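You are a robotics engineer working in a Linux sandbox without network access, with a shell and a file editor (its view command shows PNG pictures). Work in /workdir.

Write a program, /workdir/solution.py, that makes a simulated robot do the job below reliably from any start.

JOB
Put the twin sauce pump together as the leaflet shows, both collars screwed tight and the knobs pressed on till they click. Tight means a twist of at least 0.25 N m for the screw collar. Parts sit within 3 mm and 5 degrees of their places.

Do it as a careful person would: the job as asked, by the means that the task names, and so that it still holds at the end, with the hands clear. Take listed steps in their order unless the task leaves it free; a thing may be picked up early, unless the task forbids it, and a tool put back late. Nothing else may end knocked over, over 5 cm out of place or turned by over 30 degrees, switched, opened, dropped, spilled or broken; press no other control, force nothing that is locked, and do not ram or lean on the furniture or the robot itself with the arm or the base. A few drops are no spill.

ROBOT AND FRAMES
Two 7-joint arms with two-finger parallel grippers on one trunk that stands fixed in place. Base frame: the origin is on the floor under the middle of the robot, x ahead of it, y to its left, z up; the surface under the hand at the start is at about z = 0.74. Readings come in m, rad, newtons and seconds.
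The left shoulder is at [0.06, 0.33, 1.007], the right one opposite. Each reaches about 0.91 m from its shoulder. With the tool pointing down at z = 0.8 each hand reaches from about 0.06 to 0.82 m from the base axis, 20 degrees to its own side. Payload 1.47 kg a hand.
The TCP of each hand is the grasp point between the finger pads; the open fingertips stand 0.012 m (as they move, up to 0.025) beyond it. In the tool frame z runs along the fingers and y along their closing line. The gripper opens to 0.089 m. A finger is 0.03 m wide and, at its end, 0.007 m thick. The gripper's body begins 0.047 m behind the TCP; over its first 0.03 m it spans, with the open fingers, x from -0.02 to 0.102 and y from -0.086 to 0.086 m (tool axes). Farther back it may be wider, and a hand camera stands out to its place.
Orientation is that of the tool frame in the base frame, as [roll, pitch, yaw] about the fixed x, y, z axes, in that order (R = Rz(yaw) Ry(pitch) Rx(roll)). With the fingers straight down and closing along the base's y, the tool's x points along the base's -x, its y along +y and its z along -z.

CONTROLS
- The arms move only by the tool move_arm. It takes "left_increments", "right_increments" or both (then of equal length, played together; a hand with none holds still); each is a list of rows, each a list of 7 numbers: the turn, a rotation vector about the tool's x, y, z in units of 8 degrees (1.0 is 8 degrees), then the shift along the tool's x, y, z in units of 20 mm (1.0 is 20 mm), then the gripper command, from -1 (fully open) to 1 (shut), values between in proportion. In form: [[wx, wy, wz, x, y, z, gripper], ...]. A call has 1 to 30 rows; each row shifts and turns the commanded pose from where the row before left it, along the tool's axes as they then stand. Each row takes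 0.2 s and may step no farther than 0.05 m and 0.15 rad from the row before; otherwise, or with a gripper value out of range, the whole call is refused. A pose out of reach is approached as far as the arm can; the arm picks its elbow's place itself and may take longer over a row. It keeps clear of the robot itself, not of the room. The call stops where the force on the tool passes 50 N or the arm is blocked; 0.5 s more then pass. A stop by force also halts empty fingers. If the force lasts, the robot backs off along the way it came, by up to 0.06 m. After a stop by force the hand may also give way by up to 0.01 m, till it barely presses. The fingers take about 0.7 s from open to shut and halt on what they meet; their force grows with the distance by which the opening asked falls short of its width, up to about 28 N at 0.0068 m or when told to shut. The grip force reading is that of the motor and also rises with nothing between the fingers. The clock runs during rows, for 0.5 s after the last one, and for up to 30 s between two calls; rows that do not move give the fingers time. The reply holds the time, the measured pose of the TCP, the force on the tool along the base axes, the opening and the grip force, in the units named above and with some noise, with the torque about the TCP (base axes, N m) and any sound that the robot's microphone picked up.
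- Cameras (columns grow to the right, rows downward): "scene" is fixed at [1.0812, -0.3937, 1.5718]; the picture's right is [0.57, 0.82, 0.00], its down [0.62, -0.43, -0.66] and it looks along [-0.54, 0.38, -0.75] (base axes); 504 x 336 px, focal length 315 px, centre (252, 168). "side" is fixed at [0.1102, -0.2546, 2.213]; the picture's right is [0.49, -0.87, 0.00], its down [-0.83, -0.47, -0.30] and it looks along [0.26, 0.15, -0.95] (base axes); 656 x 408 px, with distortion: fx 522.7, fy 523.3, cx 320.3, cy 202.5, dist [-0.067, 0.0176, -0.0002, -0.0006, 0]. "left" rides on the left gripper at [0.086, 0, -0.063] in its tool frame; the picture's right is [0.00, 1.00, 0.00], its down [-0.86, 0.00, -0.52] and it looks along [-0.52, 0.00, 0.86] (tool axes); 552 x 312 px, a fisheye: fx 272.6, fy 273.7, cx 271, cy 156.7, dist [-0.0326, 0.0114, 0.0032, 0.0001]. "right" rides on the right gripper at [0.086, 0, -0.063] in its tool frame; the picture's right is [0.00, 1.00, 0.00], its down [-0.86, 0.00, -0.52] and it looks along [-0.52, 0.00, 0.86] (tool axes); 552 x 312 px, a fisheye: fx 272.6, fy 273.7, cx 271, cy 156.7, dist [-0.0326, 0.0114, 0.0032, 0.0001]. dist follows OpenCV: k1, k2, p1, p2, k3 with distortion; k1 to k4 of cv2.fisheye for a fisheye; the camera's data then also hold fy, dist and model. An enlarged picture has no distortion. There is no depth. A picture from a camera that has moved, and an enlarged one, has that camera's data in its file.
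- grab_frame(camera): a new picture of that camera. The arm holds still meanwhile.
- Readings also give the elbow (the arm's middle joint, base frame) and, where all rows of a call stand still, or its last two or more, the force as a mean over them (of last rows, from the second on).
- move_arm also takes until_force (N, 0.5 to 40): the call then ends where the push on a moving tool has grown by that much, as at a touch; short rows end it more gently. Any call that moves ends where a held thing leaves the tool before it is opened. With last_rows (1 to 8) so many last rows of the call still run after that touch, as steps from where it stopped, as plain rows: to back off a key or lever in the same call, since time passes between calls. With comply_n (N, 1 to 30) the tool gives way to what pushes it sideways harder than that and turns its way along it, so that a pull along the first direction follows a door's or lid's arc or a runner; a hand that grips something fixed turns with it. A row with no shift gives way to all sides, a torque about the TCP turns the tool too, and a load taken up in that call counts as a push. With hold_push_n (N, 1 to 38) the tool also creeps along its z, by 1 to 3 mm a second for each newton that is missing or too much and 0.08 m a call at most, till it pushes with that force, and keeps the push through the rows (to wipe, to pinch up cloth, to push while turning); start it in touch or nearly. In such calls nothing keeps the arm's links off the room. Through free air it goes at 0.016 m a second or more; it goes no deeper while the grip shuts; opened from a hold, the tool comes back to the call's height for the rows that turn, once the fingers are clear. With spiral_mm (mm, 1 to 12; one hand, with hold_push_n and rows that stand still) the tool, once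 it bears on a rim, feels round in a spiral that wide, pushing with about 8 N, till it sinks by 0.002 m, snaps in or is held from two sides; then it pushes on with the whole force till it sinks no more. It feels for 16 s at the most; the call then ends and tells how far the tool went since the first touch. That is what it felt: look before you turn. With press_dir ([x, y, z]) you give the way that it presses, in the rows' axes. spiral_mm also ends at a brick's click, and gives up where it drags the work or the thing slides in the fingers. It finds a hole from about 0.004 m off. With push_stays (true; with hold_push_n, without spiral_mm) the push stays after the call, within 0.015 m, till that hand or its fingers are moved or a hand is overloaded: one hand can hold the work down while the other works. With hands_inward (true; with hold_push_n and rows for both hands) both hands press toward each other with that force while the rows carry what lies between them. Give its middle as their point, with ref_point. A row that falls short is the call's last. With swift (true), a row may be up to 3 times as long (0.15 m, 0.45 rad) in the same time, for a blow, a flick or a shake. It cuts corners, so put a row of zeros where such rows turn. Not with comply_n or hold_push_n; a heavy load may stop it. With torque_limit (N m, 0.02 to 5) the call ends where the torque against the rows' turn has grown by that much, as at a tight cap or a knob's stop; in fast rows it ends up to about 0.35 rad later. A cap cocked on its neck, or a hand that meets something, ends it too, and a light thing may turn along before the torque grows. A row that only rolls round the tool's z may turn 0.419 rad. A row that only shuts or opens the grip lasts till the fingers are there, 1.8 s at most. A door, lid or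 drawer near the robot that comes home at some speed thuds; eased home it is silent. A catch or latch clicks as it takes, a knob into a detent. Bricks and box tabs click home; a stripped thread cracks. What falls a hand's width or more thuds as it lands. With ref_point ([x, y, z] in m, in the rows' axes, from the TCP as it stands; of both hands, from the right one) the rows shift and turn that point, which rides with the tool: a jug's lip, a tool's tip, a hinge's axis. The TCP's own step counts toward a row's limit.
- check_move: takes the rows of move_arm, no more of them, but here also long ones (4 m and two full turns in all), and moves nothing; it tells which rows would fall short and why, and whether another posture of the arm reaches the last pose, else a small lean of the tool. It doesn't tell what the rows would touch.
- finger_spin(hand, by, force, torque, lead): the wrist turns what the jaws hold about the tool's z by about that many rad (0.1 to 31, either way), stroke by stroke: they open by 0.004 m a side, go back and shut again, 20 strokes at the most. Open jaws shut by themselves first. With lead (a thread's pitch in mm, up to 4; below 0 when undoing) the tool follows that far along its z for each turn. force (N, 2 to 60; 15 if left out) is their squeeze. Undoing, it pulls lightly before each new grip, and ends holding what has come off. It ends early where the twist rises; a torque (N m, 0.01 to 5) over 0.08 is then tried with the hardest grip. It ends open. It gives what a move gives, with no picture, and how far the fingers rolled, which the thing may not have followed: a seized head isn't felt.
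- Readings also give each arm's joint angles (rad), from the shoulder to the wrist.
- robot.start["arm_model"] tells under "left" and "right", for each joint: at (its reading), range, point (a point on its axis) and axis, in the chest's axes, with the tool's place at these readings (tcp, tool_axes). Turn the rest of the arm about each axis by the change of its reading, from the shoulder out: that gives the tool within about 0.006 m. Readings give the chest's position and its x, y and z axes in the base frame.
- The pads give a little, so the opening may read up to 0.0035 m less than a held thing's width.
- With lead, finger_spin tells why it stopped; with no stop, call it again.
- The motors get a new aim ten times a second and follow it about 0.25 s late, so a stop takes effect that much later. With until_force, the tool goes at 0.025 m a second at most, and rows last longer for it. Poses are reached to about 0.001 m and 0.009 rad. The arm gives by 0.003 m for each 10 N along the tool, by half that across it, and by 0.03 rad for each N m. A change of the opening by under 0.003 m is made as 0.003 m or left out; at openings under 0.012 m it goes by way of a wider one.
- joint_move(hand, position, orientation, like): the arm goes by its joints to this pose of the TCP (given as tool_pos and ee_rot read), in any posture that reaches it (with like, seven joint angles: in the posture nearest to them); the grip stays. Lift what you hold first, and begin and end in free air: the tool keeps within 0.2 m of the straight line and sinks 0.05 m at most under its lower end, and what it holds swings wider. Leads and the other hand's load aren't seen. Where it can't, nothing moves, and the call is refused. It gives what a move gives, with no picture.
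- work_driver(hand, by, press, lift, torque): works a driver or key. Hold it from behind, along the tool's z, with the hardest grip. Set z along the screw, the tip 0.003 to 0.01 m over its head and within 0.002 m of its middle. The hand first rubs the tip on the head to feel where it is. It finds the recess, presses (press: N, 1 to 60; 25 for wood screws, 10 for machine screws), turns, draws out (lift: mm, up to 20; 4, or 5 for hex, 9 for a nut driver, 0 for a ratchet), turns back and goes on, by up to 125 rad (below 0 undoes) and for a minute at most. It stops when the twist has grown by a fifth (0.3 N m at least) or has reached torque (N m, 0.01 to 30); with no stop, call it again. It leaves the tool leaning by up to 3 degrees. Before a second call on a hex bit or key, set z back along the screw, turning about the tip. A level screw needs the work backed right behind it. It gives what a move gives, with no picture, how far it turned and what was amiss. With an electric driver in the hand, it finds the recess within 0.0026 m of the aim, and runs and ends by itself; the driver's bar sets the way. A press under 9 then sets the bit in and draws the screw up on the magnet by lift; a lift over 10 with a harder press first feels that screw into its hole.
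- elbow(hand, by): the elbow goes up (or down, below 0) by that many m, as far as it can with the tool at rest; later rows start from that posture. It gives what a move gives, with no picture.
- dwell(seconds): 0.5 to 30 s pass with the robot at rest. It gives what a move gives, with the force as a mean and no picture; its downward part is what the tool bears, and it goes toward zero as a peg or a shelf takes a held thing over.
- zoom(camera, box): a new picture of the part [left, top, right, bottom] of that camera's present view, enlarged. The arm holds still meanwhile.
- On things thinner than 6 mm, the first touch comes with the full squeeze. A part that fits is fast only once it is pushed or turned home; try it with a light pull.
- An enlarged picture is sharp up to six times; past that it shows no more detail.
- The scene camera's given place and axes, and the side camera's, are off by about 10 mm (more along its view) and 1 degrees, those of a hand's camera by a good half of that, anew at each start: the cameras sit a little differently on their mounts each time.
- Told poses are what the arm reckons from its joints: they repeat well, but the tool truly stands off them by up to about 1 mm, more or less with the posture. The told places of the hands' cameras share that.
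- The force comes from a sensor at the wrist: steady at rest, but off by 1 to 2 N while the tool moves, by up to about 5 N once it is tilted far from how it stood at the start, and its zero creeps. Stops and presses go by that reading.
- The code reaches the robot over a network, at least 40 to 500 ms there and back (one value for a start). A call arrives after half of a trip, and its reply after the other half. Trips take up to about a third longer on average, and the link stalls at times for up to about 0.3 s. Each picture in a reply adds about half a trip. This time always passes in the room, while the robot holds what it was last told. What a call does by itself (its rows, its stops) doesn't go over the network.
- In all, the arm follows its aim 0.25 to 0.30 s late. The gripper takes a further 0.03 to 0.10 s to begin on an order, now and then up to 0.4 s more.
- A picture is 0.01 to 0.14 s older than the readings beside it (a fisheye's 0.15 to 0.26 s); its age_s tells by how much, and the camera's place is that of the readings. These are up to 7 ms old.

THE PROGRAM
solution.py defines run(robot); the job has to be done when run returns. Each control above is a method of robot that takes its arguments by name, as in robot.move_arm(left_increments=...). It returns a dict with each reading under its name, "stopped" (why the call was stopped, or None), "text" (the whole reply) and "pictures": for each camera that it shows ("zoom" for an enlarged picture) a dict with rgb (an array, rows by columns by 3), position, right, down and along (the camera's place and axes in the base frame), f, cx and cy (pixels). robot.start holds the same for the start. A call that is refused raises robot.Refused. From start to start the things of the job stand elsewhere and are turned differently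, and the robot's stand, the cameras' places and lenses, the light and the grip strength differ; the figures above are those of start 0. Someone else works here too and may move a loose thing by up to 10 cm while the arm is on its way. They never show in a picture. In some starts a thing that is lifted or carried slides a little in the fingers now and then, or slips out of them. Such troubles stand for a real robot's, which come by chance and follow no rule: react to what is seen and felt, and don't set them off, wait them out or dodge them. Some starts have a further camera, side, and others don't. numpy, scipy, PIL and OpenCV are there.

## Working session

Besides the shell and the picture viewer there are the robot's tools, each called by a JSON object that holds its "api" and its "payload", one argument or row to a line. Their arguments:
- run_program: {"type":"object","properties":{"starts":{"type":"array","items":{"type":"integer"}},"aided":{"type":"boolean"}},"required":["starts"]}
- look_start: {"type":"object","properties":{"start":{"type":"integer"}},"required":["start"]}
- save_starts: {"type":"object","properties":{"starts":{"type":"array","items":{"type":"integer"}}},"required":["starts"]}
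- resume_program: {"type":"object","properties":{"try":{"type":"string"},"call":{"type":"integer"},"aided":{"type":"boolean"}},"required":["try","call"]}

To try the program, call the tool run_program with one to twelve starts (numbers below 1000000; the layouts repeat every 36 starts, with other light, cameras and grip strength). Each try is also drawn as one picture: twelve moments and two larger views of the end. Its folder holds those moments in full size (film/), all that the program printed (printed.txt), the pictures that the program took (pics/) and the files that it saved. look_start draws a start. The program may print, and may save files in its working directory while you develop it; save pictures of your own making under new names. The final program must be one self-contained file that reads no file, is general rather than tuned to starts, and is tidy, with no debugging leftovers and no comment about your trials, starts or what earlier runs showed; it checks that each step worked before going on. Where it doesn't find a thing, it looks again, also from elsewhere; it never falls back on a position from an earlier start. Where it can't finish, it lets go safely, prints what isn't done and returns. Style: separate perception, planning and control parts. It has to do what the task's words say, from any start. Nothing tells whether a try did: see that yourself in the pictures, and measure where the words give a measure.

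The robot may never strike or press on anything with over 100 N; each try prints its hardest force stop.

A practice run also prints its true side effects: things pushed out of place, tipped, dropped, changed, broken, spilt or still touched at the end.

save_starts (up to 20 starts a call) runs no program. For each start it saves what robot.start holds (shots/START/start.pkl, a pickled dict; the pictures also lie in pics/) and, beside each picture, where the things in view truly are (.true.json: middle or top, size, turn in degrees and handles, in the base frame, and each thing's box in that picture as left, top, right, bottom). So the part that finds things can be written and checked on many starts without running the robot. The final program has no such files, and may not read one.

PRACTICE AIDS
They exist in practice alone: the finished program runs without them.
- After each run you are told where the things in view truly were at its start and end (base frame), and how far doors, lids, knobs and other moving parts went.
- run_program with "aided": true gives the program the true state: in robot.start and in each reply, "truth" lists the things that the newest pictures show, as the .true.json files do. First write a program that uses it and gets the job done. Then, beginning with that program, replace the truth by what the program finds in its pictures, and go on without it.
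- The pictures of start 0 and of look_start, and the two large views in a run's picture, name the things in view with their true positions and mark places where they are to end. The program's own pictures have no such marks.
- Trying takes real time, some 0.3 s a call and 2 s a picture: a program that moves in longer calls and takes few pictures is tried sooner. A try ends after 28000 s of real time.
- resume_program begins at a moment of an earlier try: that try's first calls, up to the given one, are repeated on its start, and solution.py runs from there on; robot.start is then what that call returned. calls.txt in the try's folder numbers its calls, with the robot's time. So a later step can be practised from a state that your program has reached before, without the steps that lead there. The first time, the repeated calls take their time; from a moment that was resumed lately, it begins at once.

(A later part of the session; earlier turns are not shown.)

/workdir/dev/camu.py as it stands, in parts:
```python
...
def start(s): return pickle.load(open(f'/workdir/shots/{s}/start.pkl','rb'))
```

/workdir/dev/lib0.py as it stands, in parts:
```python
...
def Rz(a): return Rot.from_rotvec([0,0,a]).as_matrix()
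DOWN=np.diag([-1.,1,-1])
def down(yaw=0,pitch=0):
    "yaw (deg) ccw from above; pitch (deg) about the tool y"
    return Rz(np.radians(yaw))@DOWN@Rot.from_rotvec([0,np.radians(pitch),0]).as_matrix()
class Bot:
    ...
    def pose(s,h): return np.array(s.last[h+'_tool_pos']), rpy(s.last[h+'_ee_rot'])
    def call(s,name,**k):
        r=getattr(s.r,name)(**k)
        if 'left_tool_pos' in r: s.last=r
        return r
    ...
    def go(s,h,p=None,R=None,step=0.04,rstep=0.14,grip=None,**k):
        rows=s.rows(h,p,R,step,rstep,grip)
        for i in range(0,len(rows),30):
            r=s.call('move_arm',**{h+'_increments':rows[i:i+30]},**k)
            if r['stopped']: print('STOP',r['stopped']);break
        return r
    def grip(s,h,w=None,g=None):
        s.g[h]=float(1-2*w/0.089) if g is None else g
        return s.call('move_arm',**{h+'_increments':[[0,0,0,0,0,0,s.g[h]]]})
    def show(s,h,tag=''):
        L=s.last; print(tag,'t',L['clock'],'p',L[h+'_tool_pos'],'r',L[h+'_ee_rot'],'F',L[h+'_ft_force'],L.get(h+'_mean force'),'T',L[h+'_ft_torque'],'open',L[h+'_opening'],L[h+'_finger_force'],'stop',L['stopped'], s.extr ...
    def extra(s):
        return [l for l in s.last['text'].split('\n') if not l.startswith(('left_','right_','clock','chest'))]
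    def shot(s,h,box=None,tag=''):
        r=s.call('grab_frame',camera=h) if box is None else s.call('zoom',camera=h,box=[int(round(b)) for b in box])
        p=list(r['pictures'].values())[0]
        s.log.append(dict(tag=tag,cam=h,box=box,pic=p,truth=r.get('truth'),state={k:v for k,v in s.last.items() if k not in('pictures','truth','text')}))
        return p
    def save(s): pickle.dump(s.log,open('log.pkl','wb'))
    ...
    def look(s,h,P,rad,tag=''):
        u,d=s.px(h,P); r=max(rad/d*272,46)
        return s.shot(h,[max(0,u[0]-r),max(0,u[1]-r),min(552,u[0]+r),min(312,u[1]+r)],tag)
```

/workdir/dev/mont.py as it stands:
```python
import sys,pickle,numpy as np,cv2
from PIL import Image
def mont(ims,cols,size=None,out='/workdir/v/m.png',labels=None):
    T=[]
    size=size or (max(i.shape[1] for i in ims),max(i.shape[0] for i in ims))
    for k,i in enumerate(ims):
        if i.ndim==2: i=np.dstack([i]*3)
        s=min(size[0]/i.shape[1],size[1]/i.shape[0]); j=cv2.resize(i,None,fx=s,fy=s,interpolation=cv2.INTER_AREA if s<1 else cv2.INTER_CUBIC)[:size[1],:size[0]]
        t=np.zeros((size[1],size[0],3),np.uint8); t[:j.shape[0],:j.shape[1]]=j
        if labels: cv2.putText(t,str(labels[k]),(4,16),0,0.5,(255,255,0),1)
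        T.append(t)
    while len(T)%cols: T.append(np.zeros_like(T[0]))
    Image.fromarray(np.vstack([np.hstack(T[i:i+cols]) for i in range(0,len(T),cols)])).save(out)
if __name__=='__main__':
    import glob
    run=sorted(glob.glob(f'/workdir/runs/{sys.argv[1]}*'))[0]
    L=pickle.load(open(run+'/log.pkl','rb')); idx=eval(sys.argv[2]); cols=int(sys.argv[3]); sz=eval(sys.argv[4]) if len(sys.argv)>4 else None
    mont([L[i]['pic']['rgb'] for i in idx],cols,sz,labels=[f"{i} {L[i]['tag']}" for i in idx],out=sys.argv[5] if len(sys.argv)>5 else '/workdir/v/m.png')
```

View /workdir/v/m.png

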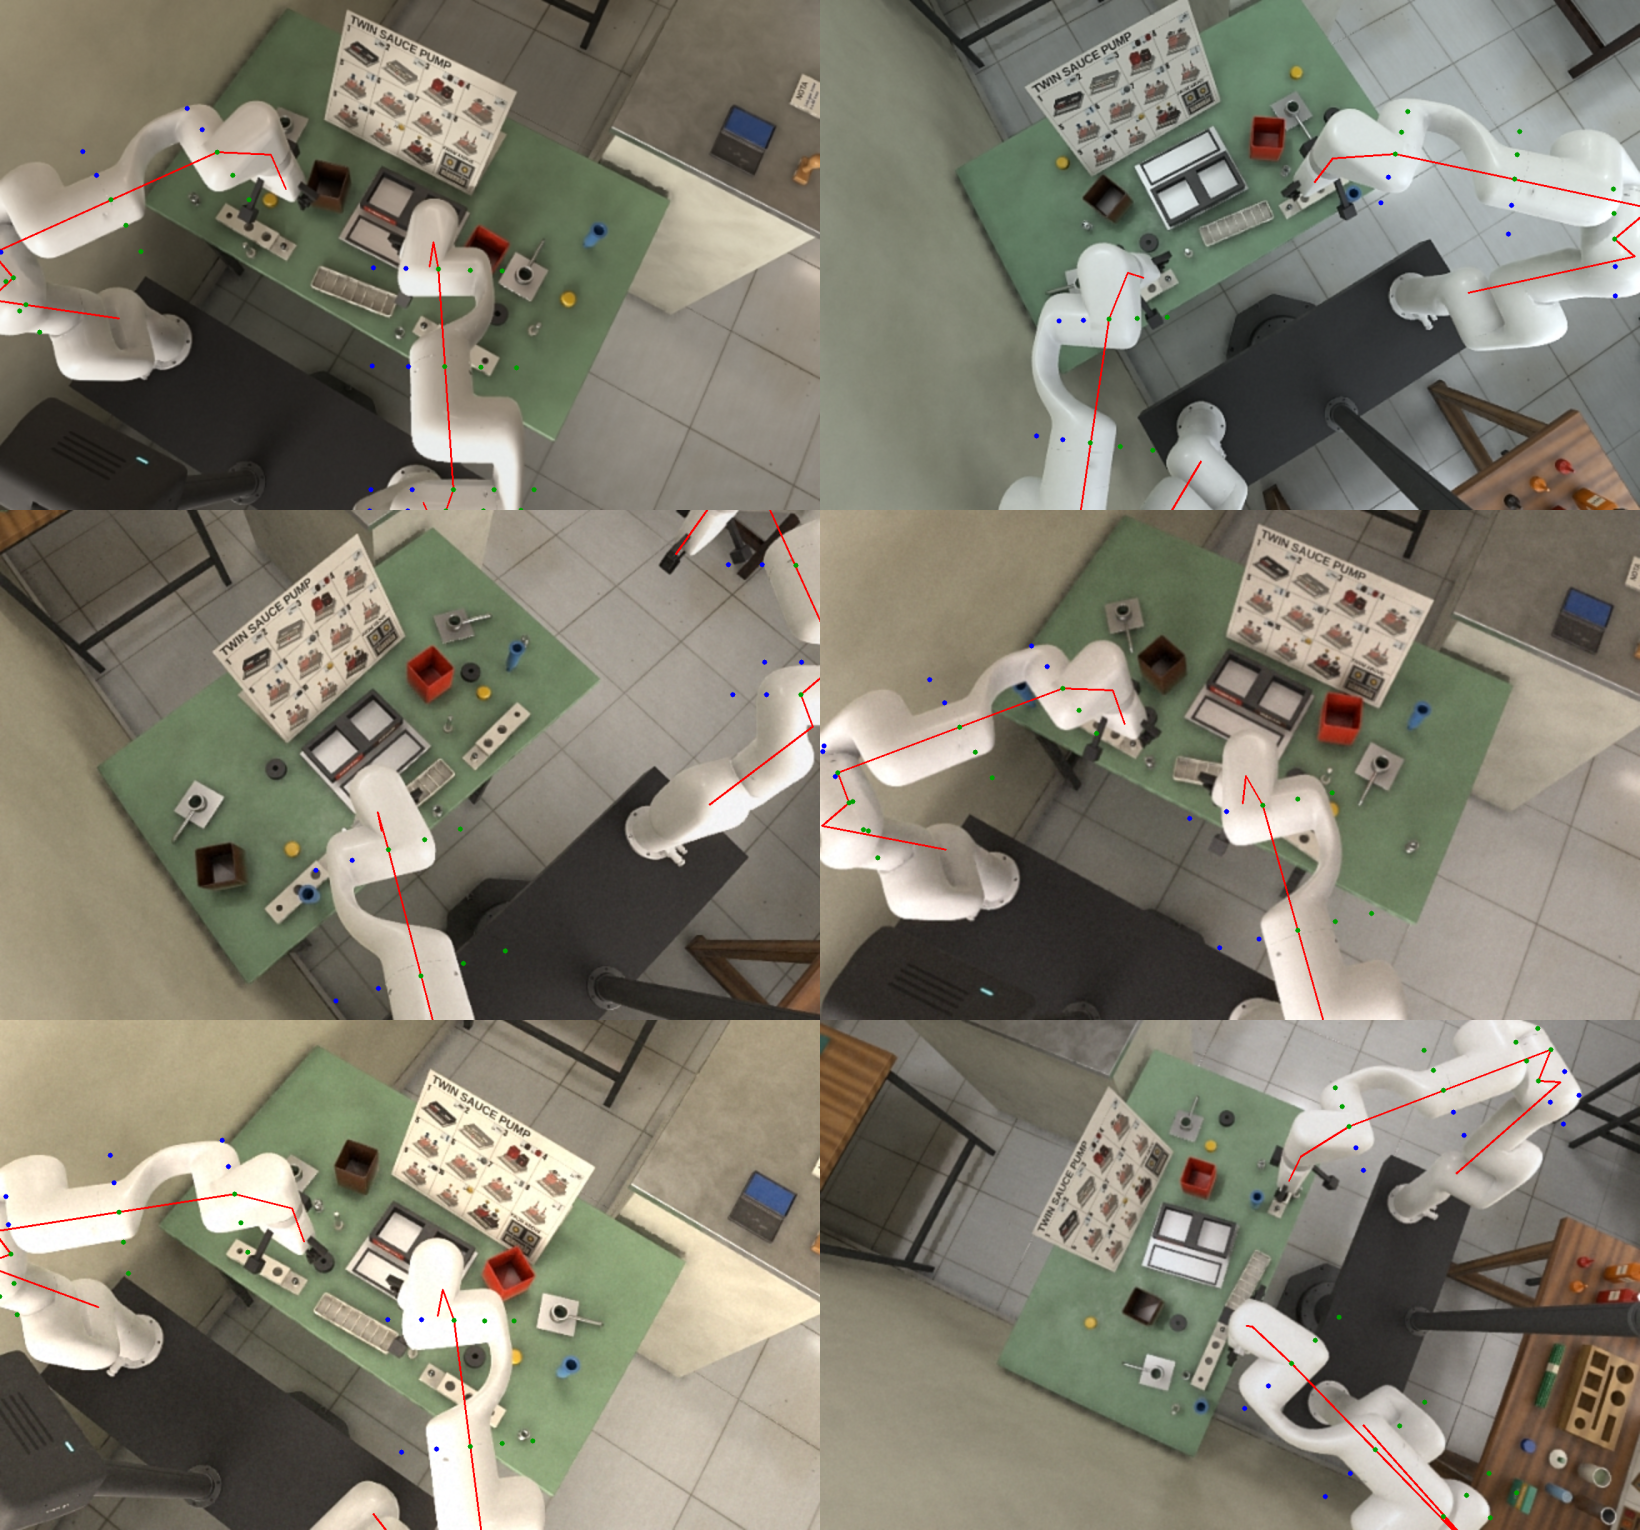

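```bash
cd /workdir/dev
cat > lib1.py <<'E'
def turn(axis, angle):
    axis=np.asarray(axis,float); K=np.cross(np.eye(3),axis); a=np.asarray(angle,float)[...,None,None]
    return np.eye(3)+np.sin(a)*K+(1-np.cos(a))*(K@K)
def unit(v): return v/np.linalg.norm(v,axis=-1,keepdims=True)
class Kin:
    def __init__(s,start,h):
        m=start['arm_model'][h]; c=np.array(start['chest position'])
        s.at=np.array(m['at']); s.pt=np.array(m['point'])+c; s.ax=unit(np.array(m['axis'])); s.tcp=np.array(m['tcp'])+c; s.R=np.array(m['tool_axes']).T
        s.lim=np.array(m['range']); s.side=1 if h=='left' else -1
    def fk(s,q):
        R=np.broadcast_to(np.eye(3),q.shape[:-1]+(3,3)); t=np.zeros(q.shape[:-1]+(3,)); P=[];A=[]
        for i in range(7):
            P.append(R@s.pt[i]+t); A.append(R@s.ax[i]); R=R@turn(s.ax[i],q[...,i]-s.at[i]); t=P[-1]-R@s.pt[i]
        return np.stack(P,-2),np.stack(A,-2),R@s.tcp+t,R@s.R
    def ik(s,p,R,sw=0.):
        p=np.atleast_2d(p); R=R.reshape(-1,3,3); n=len(p); sw=np.broadcast_to(sw,(n,))
        d=p-s.pt[0]; az=np.arctan2(d[:,1],d[:,0]); yaw=np.arctan2(-R[:,1,0],-R[:,0,0])
        q=np.tile([0,.3,0,1.6,0,1.2,0],(n,1)); q[:,0]=-s.side*az; q[:,6]=s.side*(yaw-az)%(2*np.pi)-np.pi
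        for it in range(30):
            P,A,t,Q=s.fk(q); w=unit(P[:,4]-P[:,0]); l=unit(np.cross([0,0,1.],w)); nn=l*np.cos(sw)[:,None]+s.side*np.cross(w,l)*np.sin(sw)[:,None]
            e=np.c_[p-t,.3*Rot.from_matrix(R@Q.transpose(0,2,1)).as_rotvec(),-.3*((P[:,3]-P[:,0])*nn).sum(1)]
            J=np.concatenate([np.cross(A,t[:,None]-P),.3*A,.3*(np.cross(A,P[:,3:4]-P)*nn[:,None]).sum(2,keepdims=True)*(np.arange(7)<3)[:,None]],2)
            dq=np.linalg.solve(J@J.transpose(0,2,1)+2e-4*np.eye(7),J@e[...,None])[...,0]
            q=q+dq*np.minimum(1,.5/abs(dq).max(1,keepdims=True)); q[:,6]=(q[:,6]+np.pi)%(2*np.pi)-np.pi
        return q,np.linalg.norm(e[:,:6],axis=1)
def tip(w): return .012+np.sqrt(.055**2-(.0355-(.089-w)/2)**2)-.042
def jm(b,h,p,R,sw=0.):
    k=Kin(b.r.start if 'arm_model' in b.r.start else pickle.load(open('/workdir/shots/0/start.pkl','rb')),h); q,e=k.ik(np.array(p,float),R,sw); t0=b.last['clock']
    r=b.call('joint_move',hand=h,position=[float(x) for x in p],orientation=[float(x) for x in Rot.from_matrix(R).as_euler('xyz')],like=[float(x) for x in q[0]])
    print('jm',round(r['clock']-t0,1),'s ikerr',round(e[0],4),'dq',np.round(r[h+'_joint angles']-q[0],2),'dp',np.round((r[h+'_tool_pos']-np.array(p))*1000,1),r['stopped'],b.extra())
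def fine(b,h,p,R,n=2,**k):
    for i in range(n):
        b.go(h,p,R,**k)
        if np.linalg.norm(b.pose(h)[0]-p)<0.0003: break
    print('   fine',np.round((b.pose(h)[0]-p)*1000,1),np.round(Rot.from_matrix(b.pose(h)[1].T@R).as_rotvec()*1000))
def tr(b,name,h='left'):
    r=b.call('grab_frame',camera='scene'); 
    print('   truth',[(t['name'],t['centre'],t['yaw'],t['tilt']) for t in r['truth'] if name in t['name']] if isinstance(r['truth'],list) else [(t['name'],t['centre'],t['yaw'],t['tilt']) for t in r['truth']['things'] if name in t['name']])
E
cat > e3.py <<'E'
def run(robot):
    b=Bot(robot); h='left'; H=0.97
    print(type(robot.start['truth']))
    jm(b,'right',[0.40,-0.42,1.0],down(-90))
    sy=-87.98; a=np.radians(sy); u=np.array([np.cos(a),np.sin(a),0]); v=np.array([-u[1],u[0],0]); S=np.array([.5759,-.0066,.74])
    Z=np.array([0,0,1.])
    def pick(name,p,yaw,w,sw=0.,extra=0.016):
        p=np.array(p)+Z*tip(w); R=down(yaw)
        jm(b,h,[p[0],p[1],H],R,sw); b.grip(h,min(.089,w+extra))
        fine(b,h,p+Z*.03,R); fine(b,h,p,R,step=.01); b.shot(h,[170,130,372,312],name+' pre')
        b.grip(h,g=1); b.show(h,name+' grip'); b.go(h,[p[0],p[1],H],R); b.show(h,name+' lifted'); b.shot(h,[170,130,372,312],name+' held')
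    def place(name,p,yaw,w,above=0.02,F=5):
        p=np.array(p)+Z*tip(w); R=down(yaw)
        jm(b,h,[p[0],p[1],H],R); fine(b,h,p+Z*above,R,3); b.shot(h,[170,130,372,312],name+' above')
        b.go(h,p-Z*.004,R,step=.004,until_force=F); b.show(h,name+' down'); print('   dz',(b.pose(h)[0]-p)*1000)
        b.shot(h,[170,130,372,312],name+' down')
        b.grip(h,min(.089,w+.012)); b.go(h,[p[0],p[1],H],R); tr(b,name)
    pick('tray',[.3766,.0135,.74+.008],-81.5+180,.054)
    place('tray',S-.0637*v+Z*(.012+.008),sy+180,.054)
    a=np.radians(-74.26+90); 
    pick('brown',[.558-.0405*np.cos(a),.1892-.0405*np.sin(a),.74+.07],-74.26+180,.003,extra=.024)
    bay=S+.06*u+.0427*v
    place('brown',bay-.0405*v+Z*(.012+.07),sy+180,.003,.04)
    pick('lid',[.65505,.38515,.74+.012],-174.2+270,.04,.3)
    place('lid',bay+Z*(.012+.095+.012-.005),sy+270,.04)
    b.save()
E
cat lib0.py lib1.py e3.py > ../solution.py
```

```text
(no output)
```

{"api": "run_program", "payload": {
  "starts": [0],
  "aided": true
}}

```text
start 0: the program ran to its end; ended at 97 s after 61 calls; force stops 0; side effects: none; picture: runs/006_start0/film.png
truly, at the start (base frame, m): pump stand middle [0.576, -0.006, 0.762], turned -88.0 degrees; drip tray middle [0.377, 0.013, 0.749], turned -82.0 degrees; red tub middle [0.592, -0.203, 0.787], turned -93.0 degrees; spout lid middle [0.652, 0.417, 0.756], turned -174.0 degrees; pump barrel middle [0.507, 0.419, 0.794], turned 127.0 degrees; valve ball middle [0.385, 0.211, 0.768], turned -90.0 degrees; spring middle [0.379, 0.467, 0.758], turned -167.0 degrees; plunger middle [0.335, 0.274, 0.777], turned 161.0 degrees; brown tub middle [0.558, 0.19, 0.787], turned -74.0 degrees; spout lid middle [0.638, -0.31, 0.756], turned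 89.0 degrees; pump barrel middle [0.753, -0.405, 0.794], turned -5.0 degrees; valve ball middle [0.385, -0.166, 0.768], turned -90.0 degrees; spring middle [0.344, -0.126, 0.758], turned -46.0 degrees; plunger middle [0.503, -0.386, 0.777], turned 109.0 degrees; screw collar middle [0.539, 0.287, 0.748], turned -9.0 degrees; push knob middle [0.471, 0.308, 0.749], turned 17.0 degrees
truly, at the end (base frame, m): pump stand middle [0.576, -0.006, 0.762], turned -88.0 degrees; drip tray middle [0.513, -0.01, 0.763], turned -88.0 degrees; red tub middle [0.592, -0.203, 0.787], turned -93.0 degrees; spout lid middle [0.588, -0.066, 0.857], turned -87.0 degrees; pump barrel middle [0.507, 0.419, 0.794], turned 127.0 degrees; valve ball middle [0.385, 0.211, 0.768], turned -90.0 degrees; spring middle [0.379, 0.467, 0.758], turned -167.0 degrees; plunger middle [0.335, 0.274, 0.777], turned 161.0 degrees; brown tub middle [0.621, -0.064, 0.799], turned -88.0 degrees; spout lid middle [0.638, -0.31, 0.756], turned 89.0 degrees; pump barrel middle [0.753, -0.405, 0.794], turned -5.0 degrees; valve ball middle [0.385, -0.166, 0.768], turned -90.0 degrees; spring middle [0.344, -0.126, 0.758], turned -46.0 degrees; plunger middle [0.503, -0.386, 0.777], turned 109.0 degrees; screw collar middle [0.539, 0.287, 0.748], turned -9.0 degrees; push knob middle [0.471, 0.308, 0.749], turned 17.0 degrees
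 [-0.02 -0.    0.04  0.01 -0.03 -0.01  0.02] dp [-0.1 -0.4 -0.1] None []
   fine [ 0.1 -0.2  0.5] [ 4. -2. -0.]
STOP stopped in row 12 (left hand): the force on the tool changed by as much as was asked; the commanded pose now lies on the row's line, as far along as the tool got
brown down t 59.6 p [0.5804, -0.0667, 0.8472] r [-3.135, 0.002, -1.536] F [-0.2, 0.0, 0.9] None T [0.03, 0.02, 0.02] open 0.0029 25.2 stop stopped in row 12 (left hand): the force on the tool changed by as much as was asked; the commanded pose now lies on the row's line, as far along as the tool got ["left joints allow a turn about the tool's z of: [2.443, -4.363]", "stopped in row 12 (left hand): the force on the tool changed by as much as was asked; the commanded pose now lies on the row's line, as far along as the tool got"]
   dz [ 0.18646625 -0.21483133  0.71376321]
   truth [('brown tub', [0.621, -0.064, 0.799], -88.0, 0)]
jm 3.0 s ikerr 0.0 dq [-0.    0.   -0.    0.    0.    0.   -0.01] dp [-0.   0.4 -0.1] None []
   fine [-0.1 -0.4  0.6] [ 2.  5. -3.]
   fine [-0.4 -1.   0.4] [ 2. -7. -5.]
lid grip t 77.0 p [0.6549, 0.3844, 0.7765] r [3.138, -0.003, -1.473] F [0.6, -0.3, 0.1] [0.36, -0.35, 0.37] T [0.08, -0.02, -0.01] open 0.0419 27.9 stop None ["left joints allow a turn about the tool's z of: [1.92, -5.236]"]
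lid lifted t 79.3 p [0.6556, 0.3852, 0.9703] r [3.14, 0.0, -1.473] F [-0.5, 0.0, -1.9] None T [-0.02, -0.08, 0.01] open 0.0419 27.9 stop None ["left joints allow a turn about the tool's z of: [1.396, -5.061]"]
jm 4.6 s ikerr 0.0 dq [ 0.01 -0.   -0.02  0.    0.02 -0.   -0.01] dp [ 0.  -0.2 -0.3] None []
   fine [-0.2  1.1  0. ] [ 5. -0.  4.]
STOP stopped in row 7 (left hand): the force on the tool changed by as much as was asked; the commanded pose now lies on the row's line, as far along as the tool got
lid down t 91.4 p [0.6206, -0.0652, 0.8786] r [3.14, -0.002, 0.033] F [0.5, -0.5, 0.9] None T [0.06, 0.03, 0.01] open 0.0419 27.7 stop stopped in row 7 (left hand): the force on the tool changed by as much as was asked; the commanded pose now lies on the row's line, as far along as the tool got ["left joints allow a turn about the tool's z of: [4.014, -2.618]", "stopped in row 7 (left hand): the force on the tool changed by as much as was asked; the commanded pose now lies on the row's line, as far along as the tool got"]
   dz [-0.0883664  -0.14238942  0.71122566]
   truth [('spout lid', [0.588, -0.066, 0.857], -87.0, 0), ('spout lid', [0.638, -0.31, 0.756], 89.0, 0)]
```

```bash
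cd /workdir; cut -c1-260 runs/006_start0/printed.txt | head -48; tail -2 runs/006_start0/calls.txt; python3 dev/mont.py 006 "range(12)" 4 "(414,414)"
```

```text
<class 'list'>
jm 2.4 s ikerr 0.0 dq [ 0.03 -0.   -0.03  0.   -0.01 -0.    0.01] dp [-0.4 -0.5  0.4] None []
jm 3.7 s ikerr 0.0 dq [-0.1   0.    0.1  -0.    0.01  0.   -0.  ] dp [-0.2 -0.3 -0.2] None []
   fine [ 0.6 -0.4 -0.2] [ 1. -2.  0.]
   fine [-0.5  0.1  0. ] [-7.  5.  0.]
tray grip t 16.5 p [0.376, 0.0134, 0.7701] r [-3.136, 0.005, -1.422] F [0.5, -0.1, 0.4] [0.54, -0.07, 0.38] T [0.11, 0.09, 0.01] open 0.0541 27.6 stop None ["left joints allow a turn about the tool's z of: [3.142, -4.363]"]
tray lifted t 18.7 p [0.3766, 0.014, 0.9701] r [3.14, -0.002, -1.421] F [-0.1, -0.4, -0.7] None T [0.07, -0.01, 0.0] open 0.0541 28.1 stop None ["left joints allow a turn about the tool's z of: [2.443, -3.665]"]
jm 2.7 s ikerr 0.0 dq [-0.  0.  0. -0.  0. -0.  0.] dp [ 0.5 -0.4 -0.1] None []
   fine [-0.1 -0.3 -0.4] [-4. -5.  3.]
STOP stopped in row 5 (left hand): the force on the tool changed by as much as was asked; the commanded pose now lies on the row's line, as far along as the tool got
tray down t 29.0 p [0.5125, -0.0094, 0.7927] r [3.142, -0.009, -1.538] F [0.3, -0.1, -0.2] None T [-0.05, 0.05, 0.0] open 0.0541 28.1 stop stopped in row 5 (left hand): the force on the tool changed by as much as was asked; the commanded pose now lies on the r
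   dz [ 0.2604158  -0.55468025 10.72885416]
   truth [('drip tray', [0.513, -0.01, 0.763], -88.0, 1)]
jm 2.6 s ikerr 0.0 dq [ 0.08  0.   -0.08 -0.    0.   -0.   -0.  ] dp [ 0.1 -0.   0.2] None []
   fine [-0.  -0.2  0.1] [0. 2. 1.]
   fine [-0.   0.1  0.8] [-1.  3. -8.]
brown grip t 45.8 p [0.5189, 0.1783, 0.8352] r [-3.141, 0.003, -1.304] F [-0.2, 0.1, 0.5] [-0.12, 0.13, 0.39] T [0.0, 0.0, 0.02] open 0.0029 24.9 stop None ["left joints allow a turn about the tool's z of: [2.094, -4.189]"]
brown lifted t 47.6 p [0.5179, 0.1778, 0.9699] r [3.142, 0.002, -1.297] F [0.1, 0.0, -1.1] None T [-0.01, 0.04, 0.0] open 0.0029 25.1 stop None ["left joints allow a turn about the tool's z of: [2.094, -4.014]"]
jm 3.4 s ikerr 0.0 dq [-0.02 -0.    0.04  0.01 -0.03 -0.01  0.02] dp [-0.1 -0.4 -0.1] None []
   fine [ 0.1 -0.2  0.5] [ 4. -2. -0.]
STOP stopped in row 12 (left hand): the force on the tool changed by as much as was asked; the commanded pose now lies on the row's line, as far along as the tool got
brown down t 59.6 p [0.5804, -0.0667, 0.8472] r [-3.135, 0.002, -1.536] F [-0.2, 0.0, 0.9] None T [0.03, 0.02, 0.02] open 0.0029 25.2 stop stopped in row 12 (left hand): the force on the tool changed by as much as was asked; the commanded pose now lies on the 
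   dz [ 0.18646625 -0.21483133  0.71376321]
   truth [('brown tub', [0.621, -0.064, 0.799], -88.0, 0)]
jm 3.0 s ikerr 0.0 dq [-0.    0.   -0.    0.    0.    0.   -0.01] dp [-0.   0.4 -0.1] None []
   fine [-0.1 -0.4  0.6] [ 2.  5. -3.]
   fine [-0.4 -1.   0.4] [ 2. -7. -5.]
lid grip t 77.0 p [0.6549, 0.3844, 0.7765] r [3.138, -0.003, -1.473] F [0.6, -0.3, 0.1] [0.36, -0.35, 0.37] T [0.08, -0.02, -0.01] open 0.0419 27.9 stop None ["left joints allow a turn about the tool's z of: [1.92, -5.236]"]
lid lifted t 79.3 p [0.6556, 0.3852, 0.9703] r [3.14, 0.0, -1.473] F [-0.5, 0.0, -1.9] None T [-0.02, -0.08, 0.01] open 0.0419 27.9 stop None ["left joints allow a turn about the tool's z of: [1.396, -5.061]"]
jm 4.6 s ikerr 0.0 dq [ 0.01 -0.   -0.02  0.    0.02 -0.   -0.01] dp [ 0.  -0.2 -0.3] None []
   fine [-0.2  1.1  0. ] [ 5. -0.  4.]
STOP stopped in row 7 (left hand): the force on the tool changed by as much as was asked; the commanded pose now lies on the row's line, as far along as the tool got
lid down t 91.4 p [0.6206, -0.0652, 0.8786] r [3.14, -0.002, 0.033] F [0.5, -0.5, 0.9] None T [0.06, 0.03, 0.01] open 0.0419 27.7 stop stopped in row 7 (left hand): the force on the tool changed by as much as was asked; the commanded pose now lies on the row's
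   dz [-0.0883664  -0.14238942  0.71122566]
   truth [('spout lid', [0.588, -0.066, 0.857], -87.0, 0), ('spout lid', [0.638, -0.31, 0.756], 89.0, 0)]
60 95.6 s move_arm
61 96.1 s grab_frame
```

View /workdir/v/m.png

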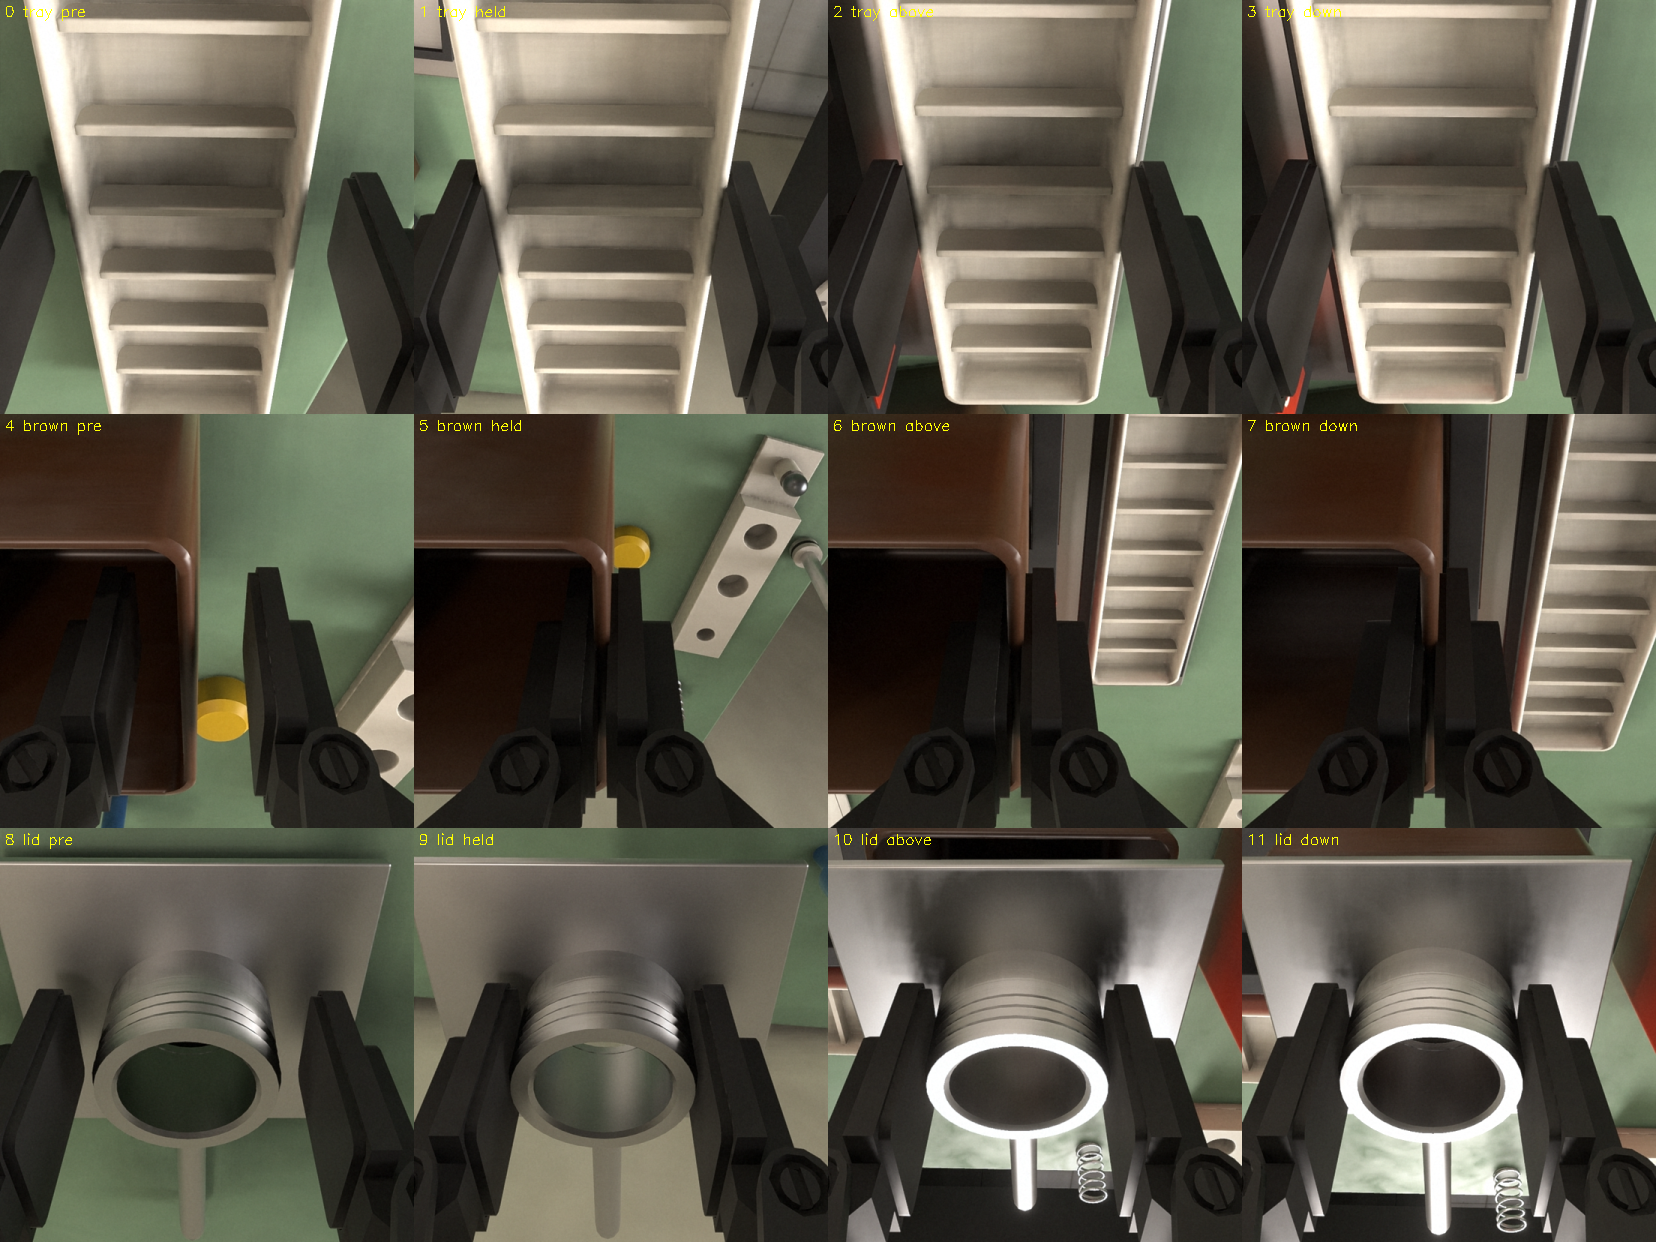

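```bash
cd /workdir/dev
sed -i 's/return \[l for l in s.last\[.text.\].split(.\\n.) if not l.startswith((/return [l[:150] for l in s.last["text"].split("\\n") if not l.startswith(("stopped in","left joints","right joints",/; s/,.stop.,L\[.stopped.\]//; s/print(.STOP.,r\[.stopped.\])/print("STOP",r["stopped"][:70])/' lib0.py
cat > e4.py <<'E'
def run(robot):
    b=Bot(robot); h='left'; H=0.99
    sy=-87.98; a=np.radians(sy); u=np.array([np.cos(a),np.sin(a),0]); v=np.array([-u[1],u[0],0]); S=np.array([.5759,-.0066,.74])
    Z=np.array([0,0,1.]); N=S+.06*u+.0427*v+Z*(.012+.095-.005+.0326)
    def pick(name,p,yaw,w,sw=0.,extra=0.016,g=1,H=H):
        p=np.array(p)+Z*tip(w); R=down(yaw)
        jm(b,h,[p[0],p[1],H],R,sw); b.grip(h,min(.089,w+extra))
        fine(b,h,p+Z*.03,R); fine(b,h,p,R,step=.01)
        b.grip(h,g=g); b.show(h,name+' grip'); b.go(h,[p[0],p[1],H],R); b.shot(h,[170,130,372,312],name+' held')
    def under(name,yaw=90):
        jm(b,h,[.45,-.03,1.09],down(yaw))
        p=b.pose(h)[0]+[0,0,-.03]; b.look('right',p,.05,name+' other')
    def place(name,p,yaw,w,above=0.02,F=5,over=.004,rel=True,H=H):
        p=np.array(p)+Z*tip(w); R=down(yaw)
        jm(b,h,[p[0],p[1],H],R); fine(b,h,p+Z*above,R,3); b.shot(h,[170,130,372,312],name+' above')
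        b.go(h,p-Z*over,R,step=.004,until_force=F); b.show(h,name+' down'); print('   dz',np.round((b.pose(h)[0]-p)*1000,1))
        if rel:
            b.grip(h,min(.089,w+.012)); b.go(h,[p[0],p[1],H],R); b.look(h,N,.04,name+' after')
    # the right camera looks up at what the left hand holds
    Rr=Rz(np.radians(90))@down(0,-115); Rr=Rz(np.radians(90))@DOWN@Rot.from_rotvec([0,np.radians(-75),0]).as_matrix()
    jm(b,'right',[.45,-.25,1.0],down(-270,-75))
    pick('barrel',[.5061,.4194,.74+.108-.012],90,.038,.5); under('barrel')
    place('barrel',N+Z*.003,90,.038,.11,over=0,H=1.03)
    pick('ball',[.385,.211,.768-.004],90,.016,.3); under('ball')
    place('ball',N+Z*.005,90,.016,over=0)
    pick('spring',[.379,.467,.776-.012],90,.021,.6); under('spring')
    place('spring',N+Z*.005,90,.021,.03,over=0)
    pick('plunger',[.3345,.2738,.815-.016],90,.012,.4); under('plunger')
    place('plunger',N+Z*.008,90,.012,.07,over=0,H=1.0)
    pick('collar',[.5382,.288,.743],110,.05,.3); under('collar')
    b.save()
E
cat lib0.py lib1.py e4.py > ../solution.py
```

```text
(no output)
```

{"api": "resume_program", "payload": {
  "try": "006_start0",
  "call": 61,
  "aided": true
}}

```text
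start 0: the program crashed; ended at 121 s after 13 calls; force stops 0; side effects: pm barrel0 is still touched; picture: runs/007_start0/film.png
truly, at the start (base frame, m): pump stand middle [0.576, -0.006, 0.762], turned -88.0 degrees; drip tray middle [0.377, 0.013, 0.749], turned -82.0 degrees; red tub middle [0.592, -0.203, 0.787], turned -93.0 degrees; spout lid middle [0.652, 0.417, 0.756], turned -174.0 degrees; pump barrel middle [0.507, 0.419, 0.794], turned 127.0 degrees; valve ball middle [0.385, 0.211, 0.768], turned -90.0 degrees; spring middle [0.379, 0.467, 0.758], turned -167.0 degrees; plunger middle [0.335, 0.274, 0.777], turned 161.0 degrees; brown tub middle [0.558, 0.19, 0.787], turned -74.0 degrees; spout lid middle [0.638, -0.31, 0.756], turned 89.0 degrees; pump barrel middle [0.753, -0.405, 0.794], turned -5.0 degrees; valve ball middle [0.385, -0.166, 0.768], turned -90.0 degrees; spring middle [0.344, -0.126, 0.758], turned -46.0 degrees; plunger middle [0.503, -0.386, 0.777], turned 109.0 degrees; screw collar middle [0.539, 0.287, 0.748], turned -9.0 degrees; push knob middle [0.471, 0.308, 0.749], turned 17.0 degrees
truly, at the end (base frame, m): pump stand middle [0.576, -0.006, 0.762], turned -88.0 degrees; drip tray middle [0.513, -0.01, 0.763], turned -88.0 degrees; red tub middle [0.592, -0.203, 0.787], turned -93.0 degrees; spout lid middle [0.588, -0.066, 0.857], turned -87.0 degrees; pump barrel middle [0.451, -0.031, 1.023], turned 126.0 degrees; valve ball middle [0.385, 0.211, 0.768], turned -90.0 degrees; spring middle [0.379, 0.467, 0.758], turned -167.0 degrees; plunger middle [0.335, 0.274, 0.777], turned 161.0 degrees; brown tub middle [0.621, -0.064, 0.799], turned -88.0 degrees; spout lid middle [0.638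, -0.31, 0.756], turned 89.0 degrees; pump barrel middle [0.753, -0.405, 0.794], turned -5.0 degrees; valve ball middle [0.385, -0.166, 0.768], turned -90.0 degrees; spring middle [0.344, -0.126, 0.758], turned -46.0 degrees; plunger middle [0.503, -0.386, 0.777], turned 109.0 degrees; screw collar middle [0.539, 0.287, 0.748], turned -9.0 degrees; push knob middle [0.471, 0.308, 0.749], turned 17.0 degrees
jm 4.3 s ikerr 0.0 dq [-0.03 -0.    0.03  0.    0.   -0.    0.  ] dp [-0.2  0.   0. ] None []
jm 4.3 s ikerr 0.0 dq [ 0.01 -0.02  0.    0.   -0.02 -0.01  0.02] dp [ 0.   0.3 -0.5] None []
   fine [ 0.5 -0.4  0. ] [-4. -2. -3.]
   fine [0.2 0.3 0.2] [4. 4. 6.]
barrel grip t 114.0 p [0.5057, 0.419, 0.8603] r [3.136, 0.004, -1.565] F [0.3, -0.2, 0.2] [0.28, -0.24, 0.29] T [0.03, 0.02, 0.0] open 0.0358 28.0 []
jm 4.1 s ikerr 0.0 dq [ 0.01 -0.   -0.02  0.    0.   -0.   -0.  ] dp [ 0.  -0.5 -0.3] None []
Traceback (most recent call last):
  File "solution.py", line 116, in run
    place('barrel',N+Z*.003,90,.038,.11,over=0,H=1.03)
    ~~~~~^^^^^^^^^^^^^^^^^^^^^^^^^^^^^^^^^^^^^^^^^^^^^
  File "solution.py", line 108, in place
    jm(b,h,[p[0],p[1],H],R); fine(b,h,p+Z*above,R,3); b.shot(h,[170,130,372,312],name+' above')
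    ~~^^^^^^^^^^^^^^^^^^^^^
  File "solution.py", line 84, in jm
    r=b.call('joint_move',hand=h,position=[float(x) for x in p],orientation=[float(x) for x in Rot.from_matrix(R).as_euler('xyz')],like=[float(x) for x in q[0]])
  File "solution.py", line 17, in call
    r=getattr(s.r,name)(**k)
Refused: it found no way there; nothing moved
```

```bash
cd /workdir; grep -v "^jm.*None \[\]\|fine" runs/007*/printed.txt | cut -c1-200 | head -48; tail -1 runs/007*/calls.txt; python3 dev/mont.py 007 "range(18)" 5 "(331,331)"
```

```text
barrel grip t 114.0 p [0.5057, 0.419, 0.8603] r [3.136, 0.004, -1.565] F [0.3, -0.2, 0.2] [0.28, -0.24, 0.29] T [0.03, 0.02, 0.0] open 0.0358 28.0 []
Traceback (most recent call last):
  File "solution.py", line 116, in run
    place('barrel',N+Z*.003,90,.038,.11,over=0,H=1.03)
    ~~~~~^^^^^^^^^^^^^^^^^^^^^^^^^^^^^^^^^^^^^^^^^^^^^
  File "solution.py", line 108, in place
  File "solution.py", line 84, in jm
    r=b.call('joint_move',hand=h,position=[float(x) for x in p],orientation=[float(x) for x in Rot.from_matrix(R).as_euler('xyz')],like=[float(x) for x in q[0]])
  File "solution.py", line 17, in call
    r=getattr(s.r,name)(**k)
Refused: it found no way there; nothing moved
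73 120.4 s zoomTraceback (most recent call last):
  File "/workdir/dev/mont.py", line 17, in <module>
    L=pickle.load(open(run+'/log.pkl','rb')); idx=eval(sys.argv[2]); cols=int(sys.argv[3]); sz=eval(sys.argv[4]) if len(sys.argv)>4 else None
                  ~~~~^^^^^^^^^^^^^^^^^^^^^
FileNotFoundError: [Errno 2] No such file or directory: '/workdir/runs/007_start0/log.pkl'
```

View /workdir/v/m.png

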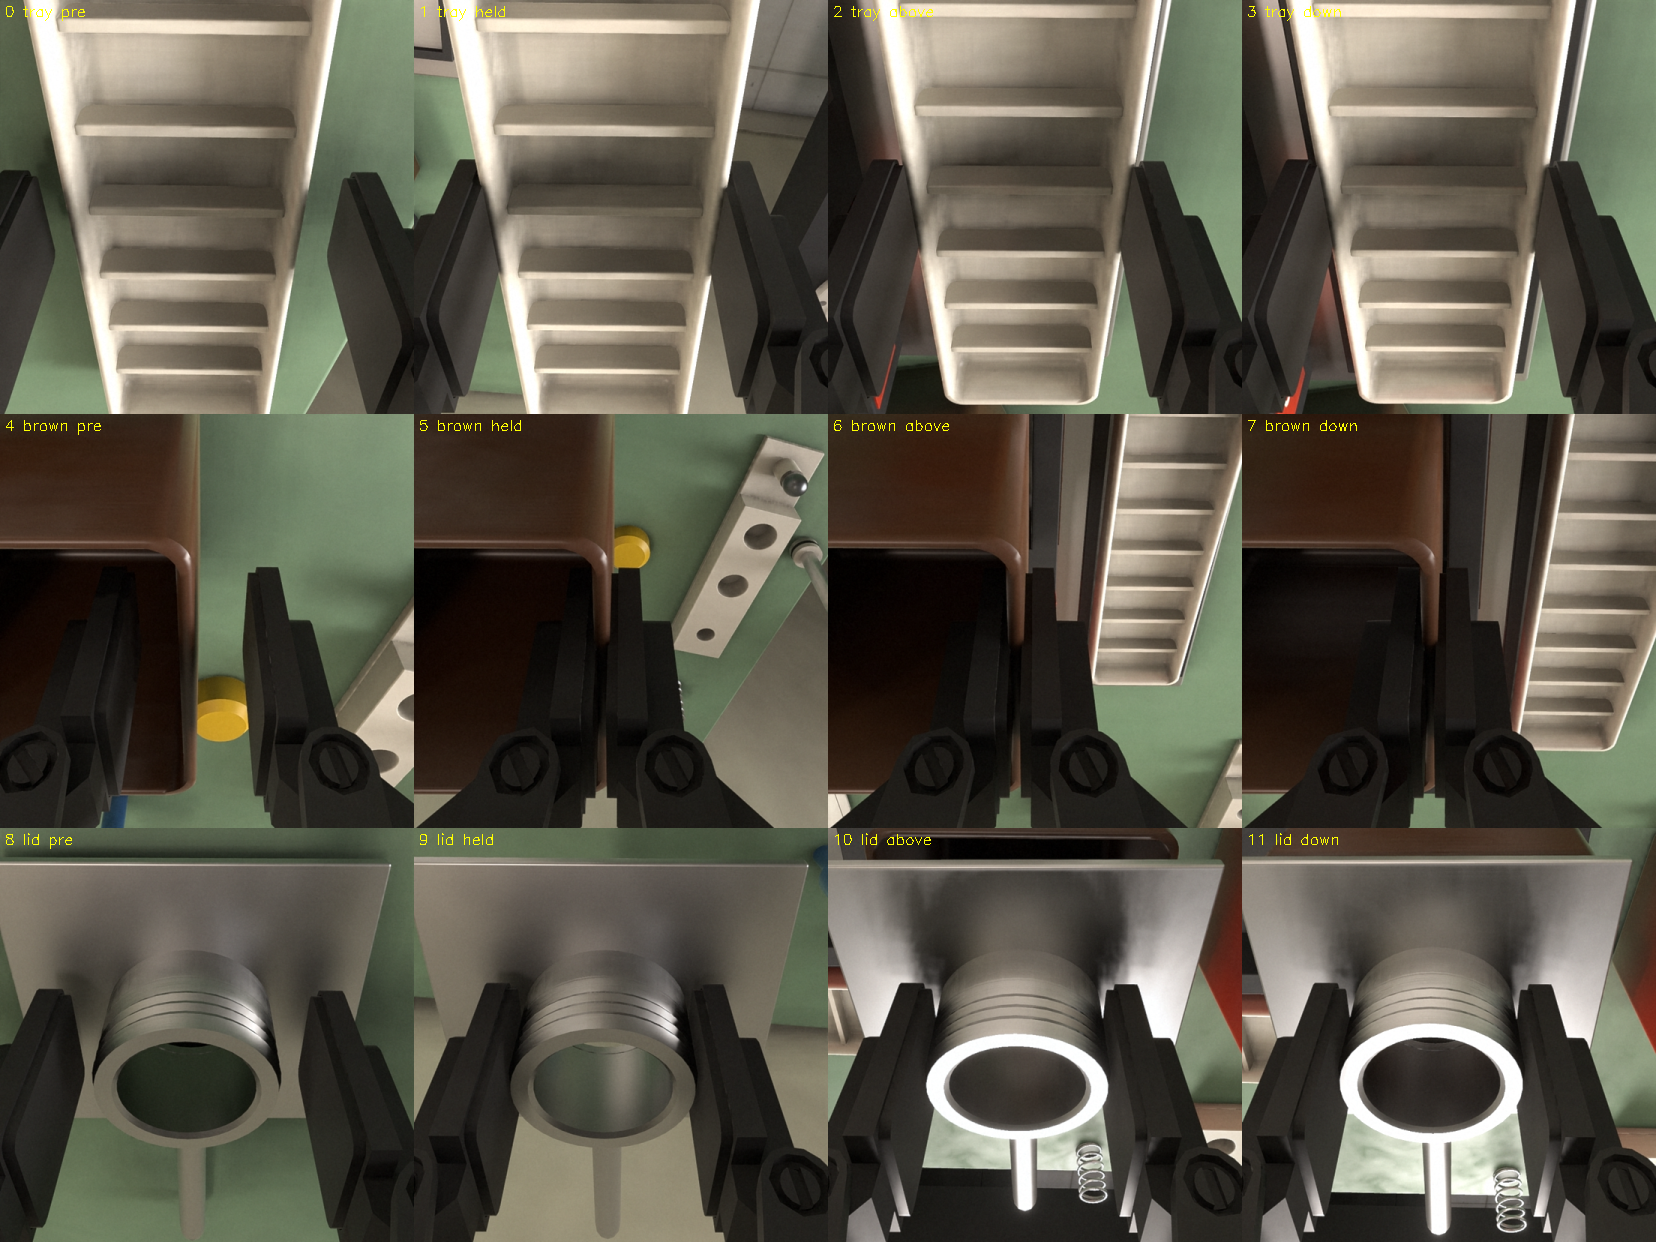

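```bash
cd /workdir/dev; python3 - <<'E'
s=open('e4.py').read()
s=s.replace("p=np.array(p)+Z*tip(w); R=down(yaw)","R=down(yaw,PIT[0]); p=np.array(p)-R[:,2]*tip(w)").replace("b=Bot(robot); h='left'; H=0.99","b=Bot(robot); h='left'; H=0.97; PIT=[15]")
s=s.replace("jm(b,'right',[.45,-.25,1.0],down(-270,-75))","jm(b,'right',[.33,-.28,1.0],down(-270,-75))").replace("jm(b,h,[.45,-.03,1.09],down(yaw))","jm(b,h,[.33,-.05,1.09],down(yaw))")
s=s.replace("pick('barrel',[.5061,.4194,.74+.108-.012],90,.038,.5)","pick('barrel',[.5061,.4194,.74+.108-.012],170,.036,.5,H=1.0)").replace("place('barrel',N+Z*.003,90,.038,.11,over=0,H=1.03)","place('barrel',N+Z*.006,145,.036,.10,over=0,H=1.02); PIT[0]=0")
s=s.replace("def run(robot):\n    b=Bot(robot);","def run(robot):\n    b=Bot(robot)\n    try: go(b)\n    finally: b.save()\ndef go(b):\n   ").replace(",.012,.07,over=0,H=1.0)",",.012,.055,over=0,H=.972)").replace("H=0.97;","H=0.96;")
open('e4.py','w').write(s)
E
cat lib0.py lib1.py e4.py > ../solution.py
```

```text
(no output)
```

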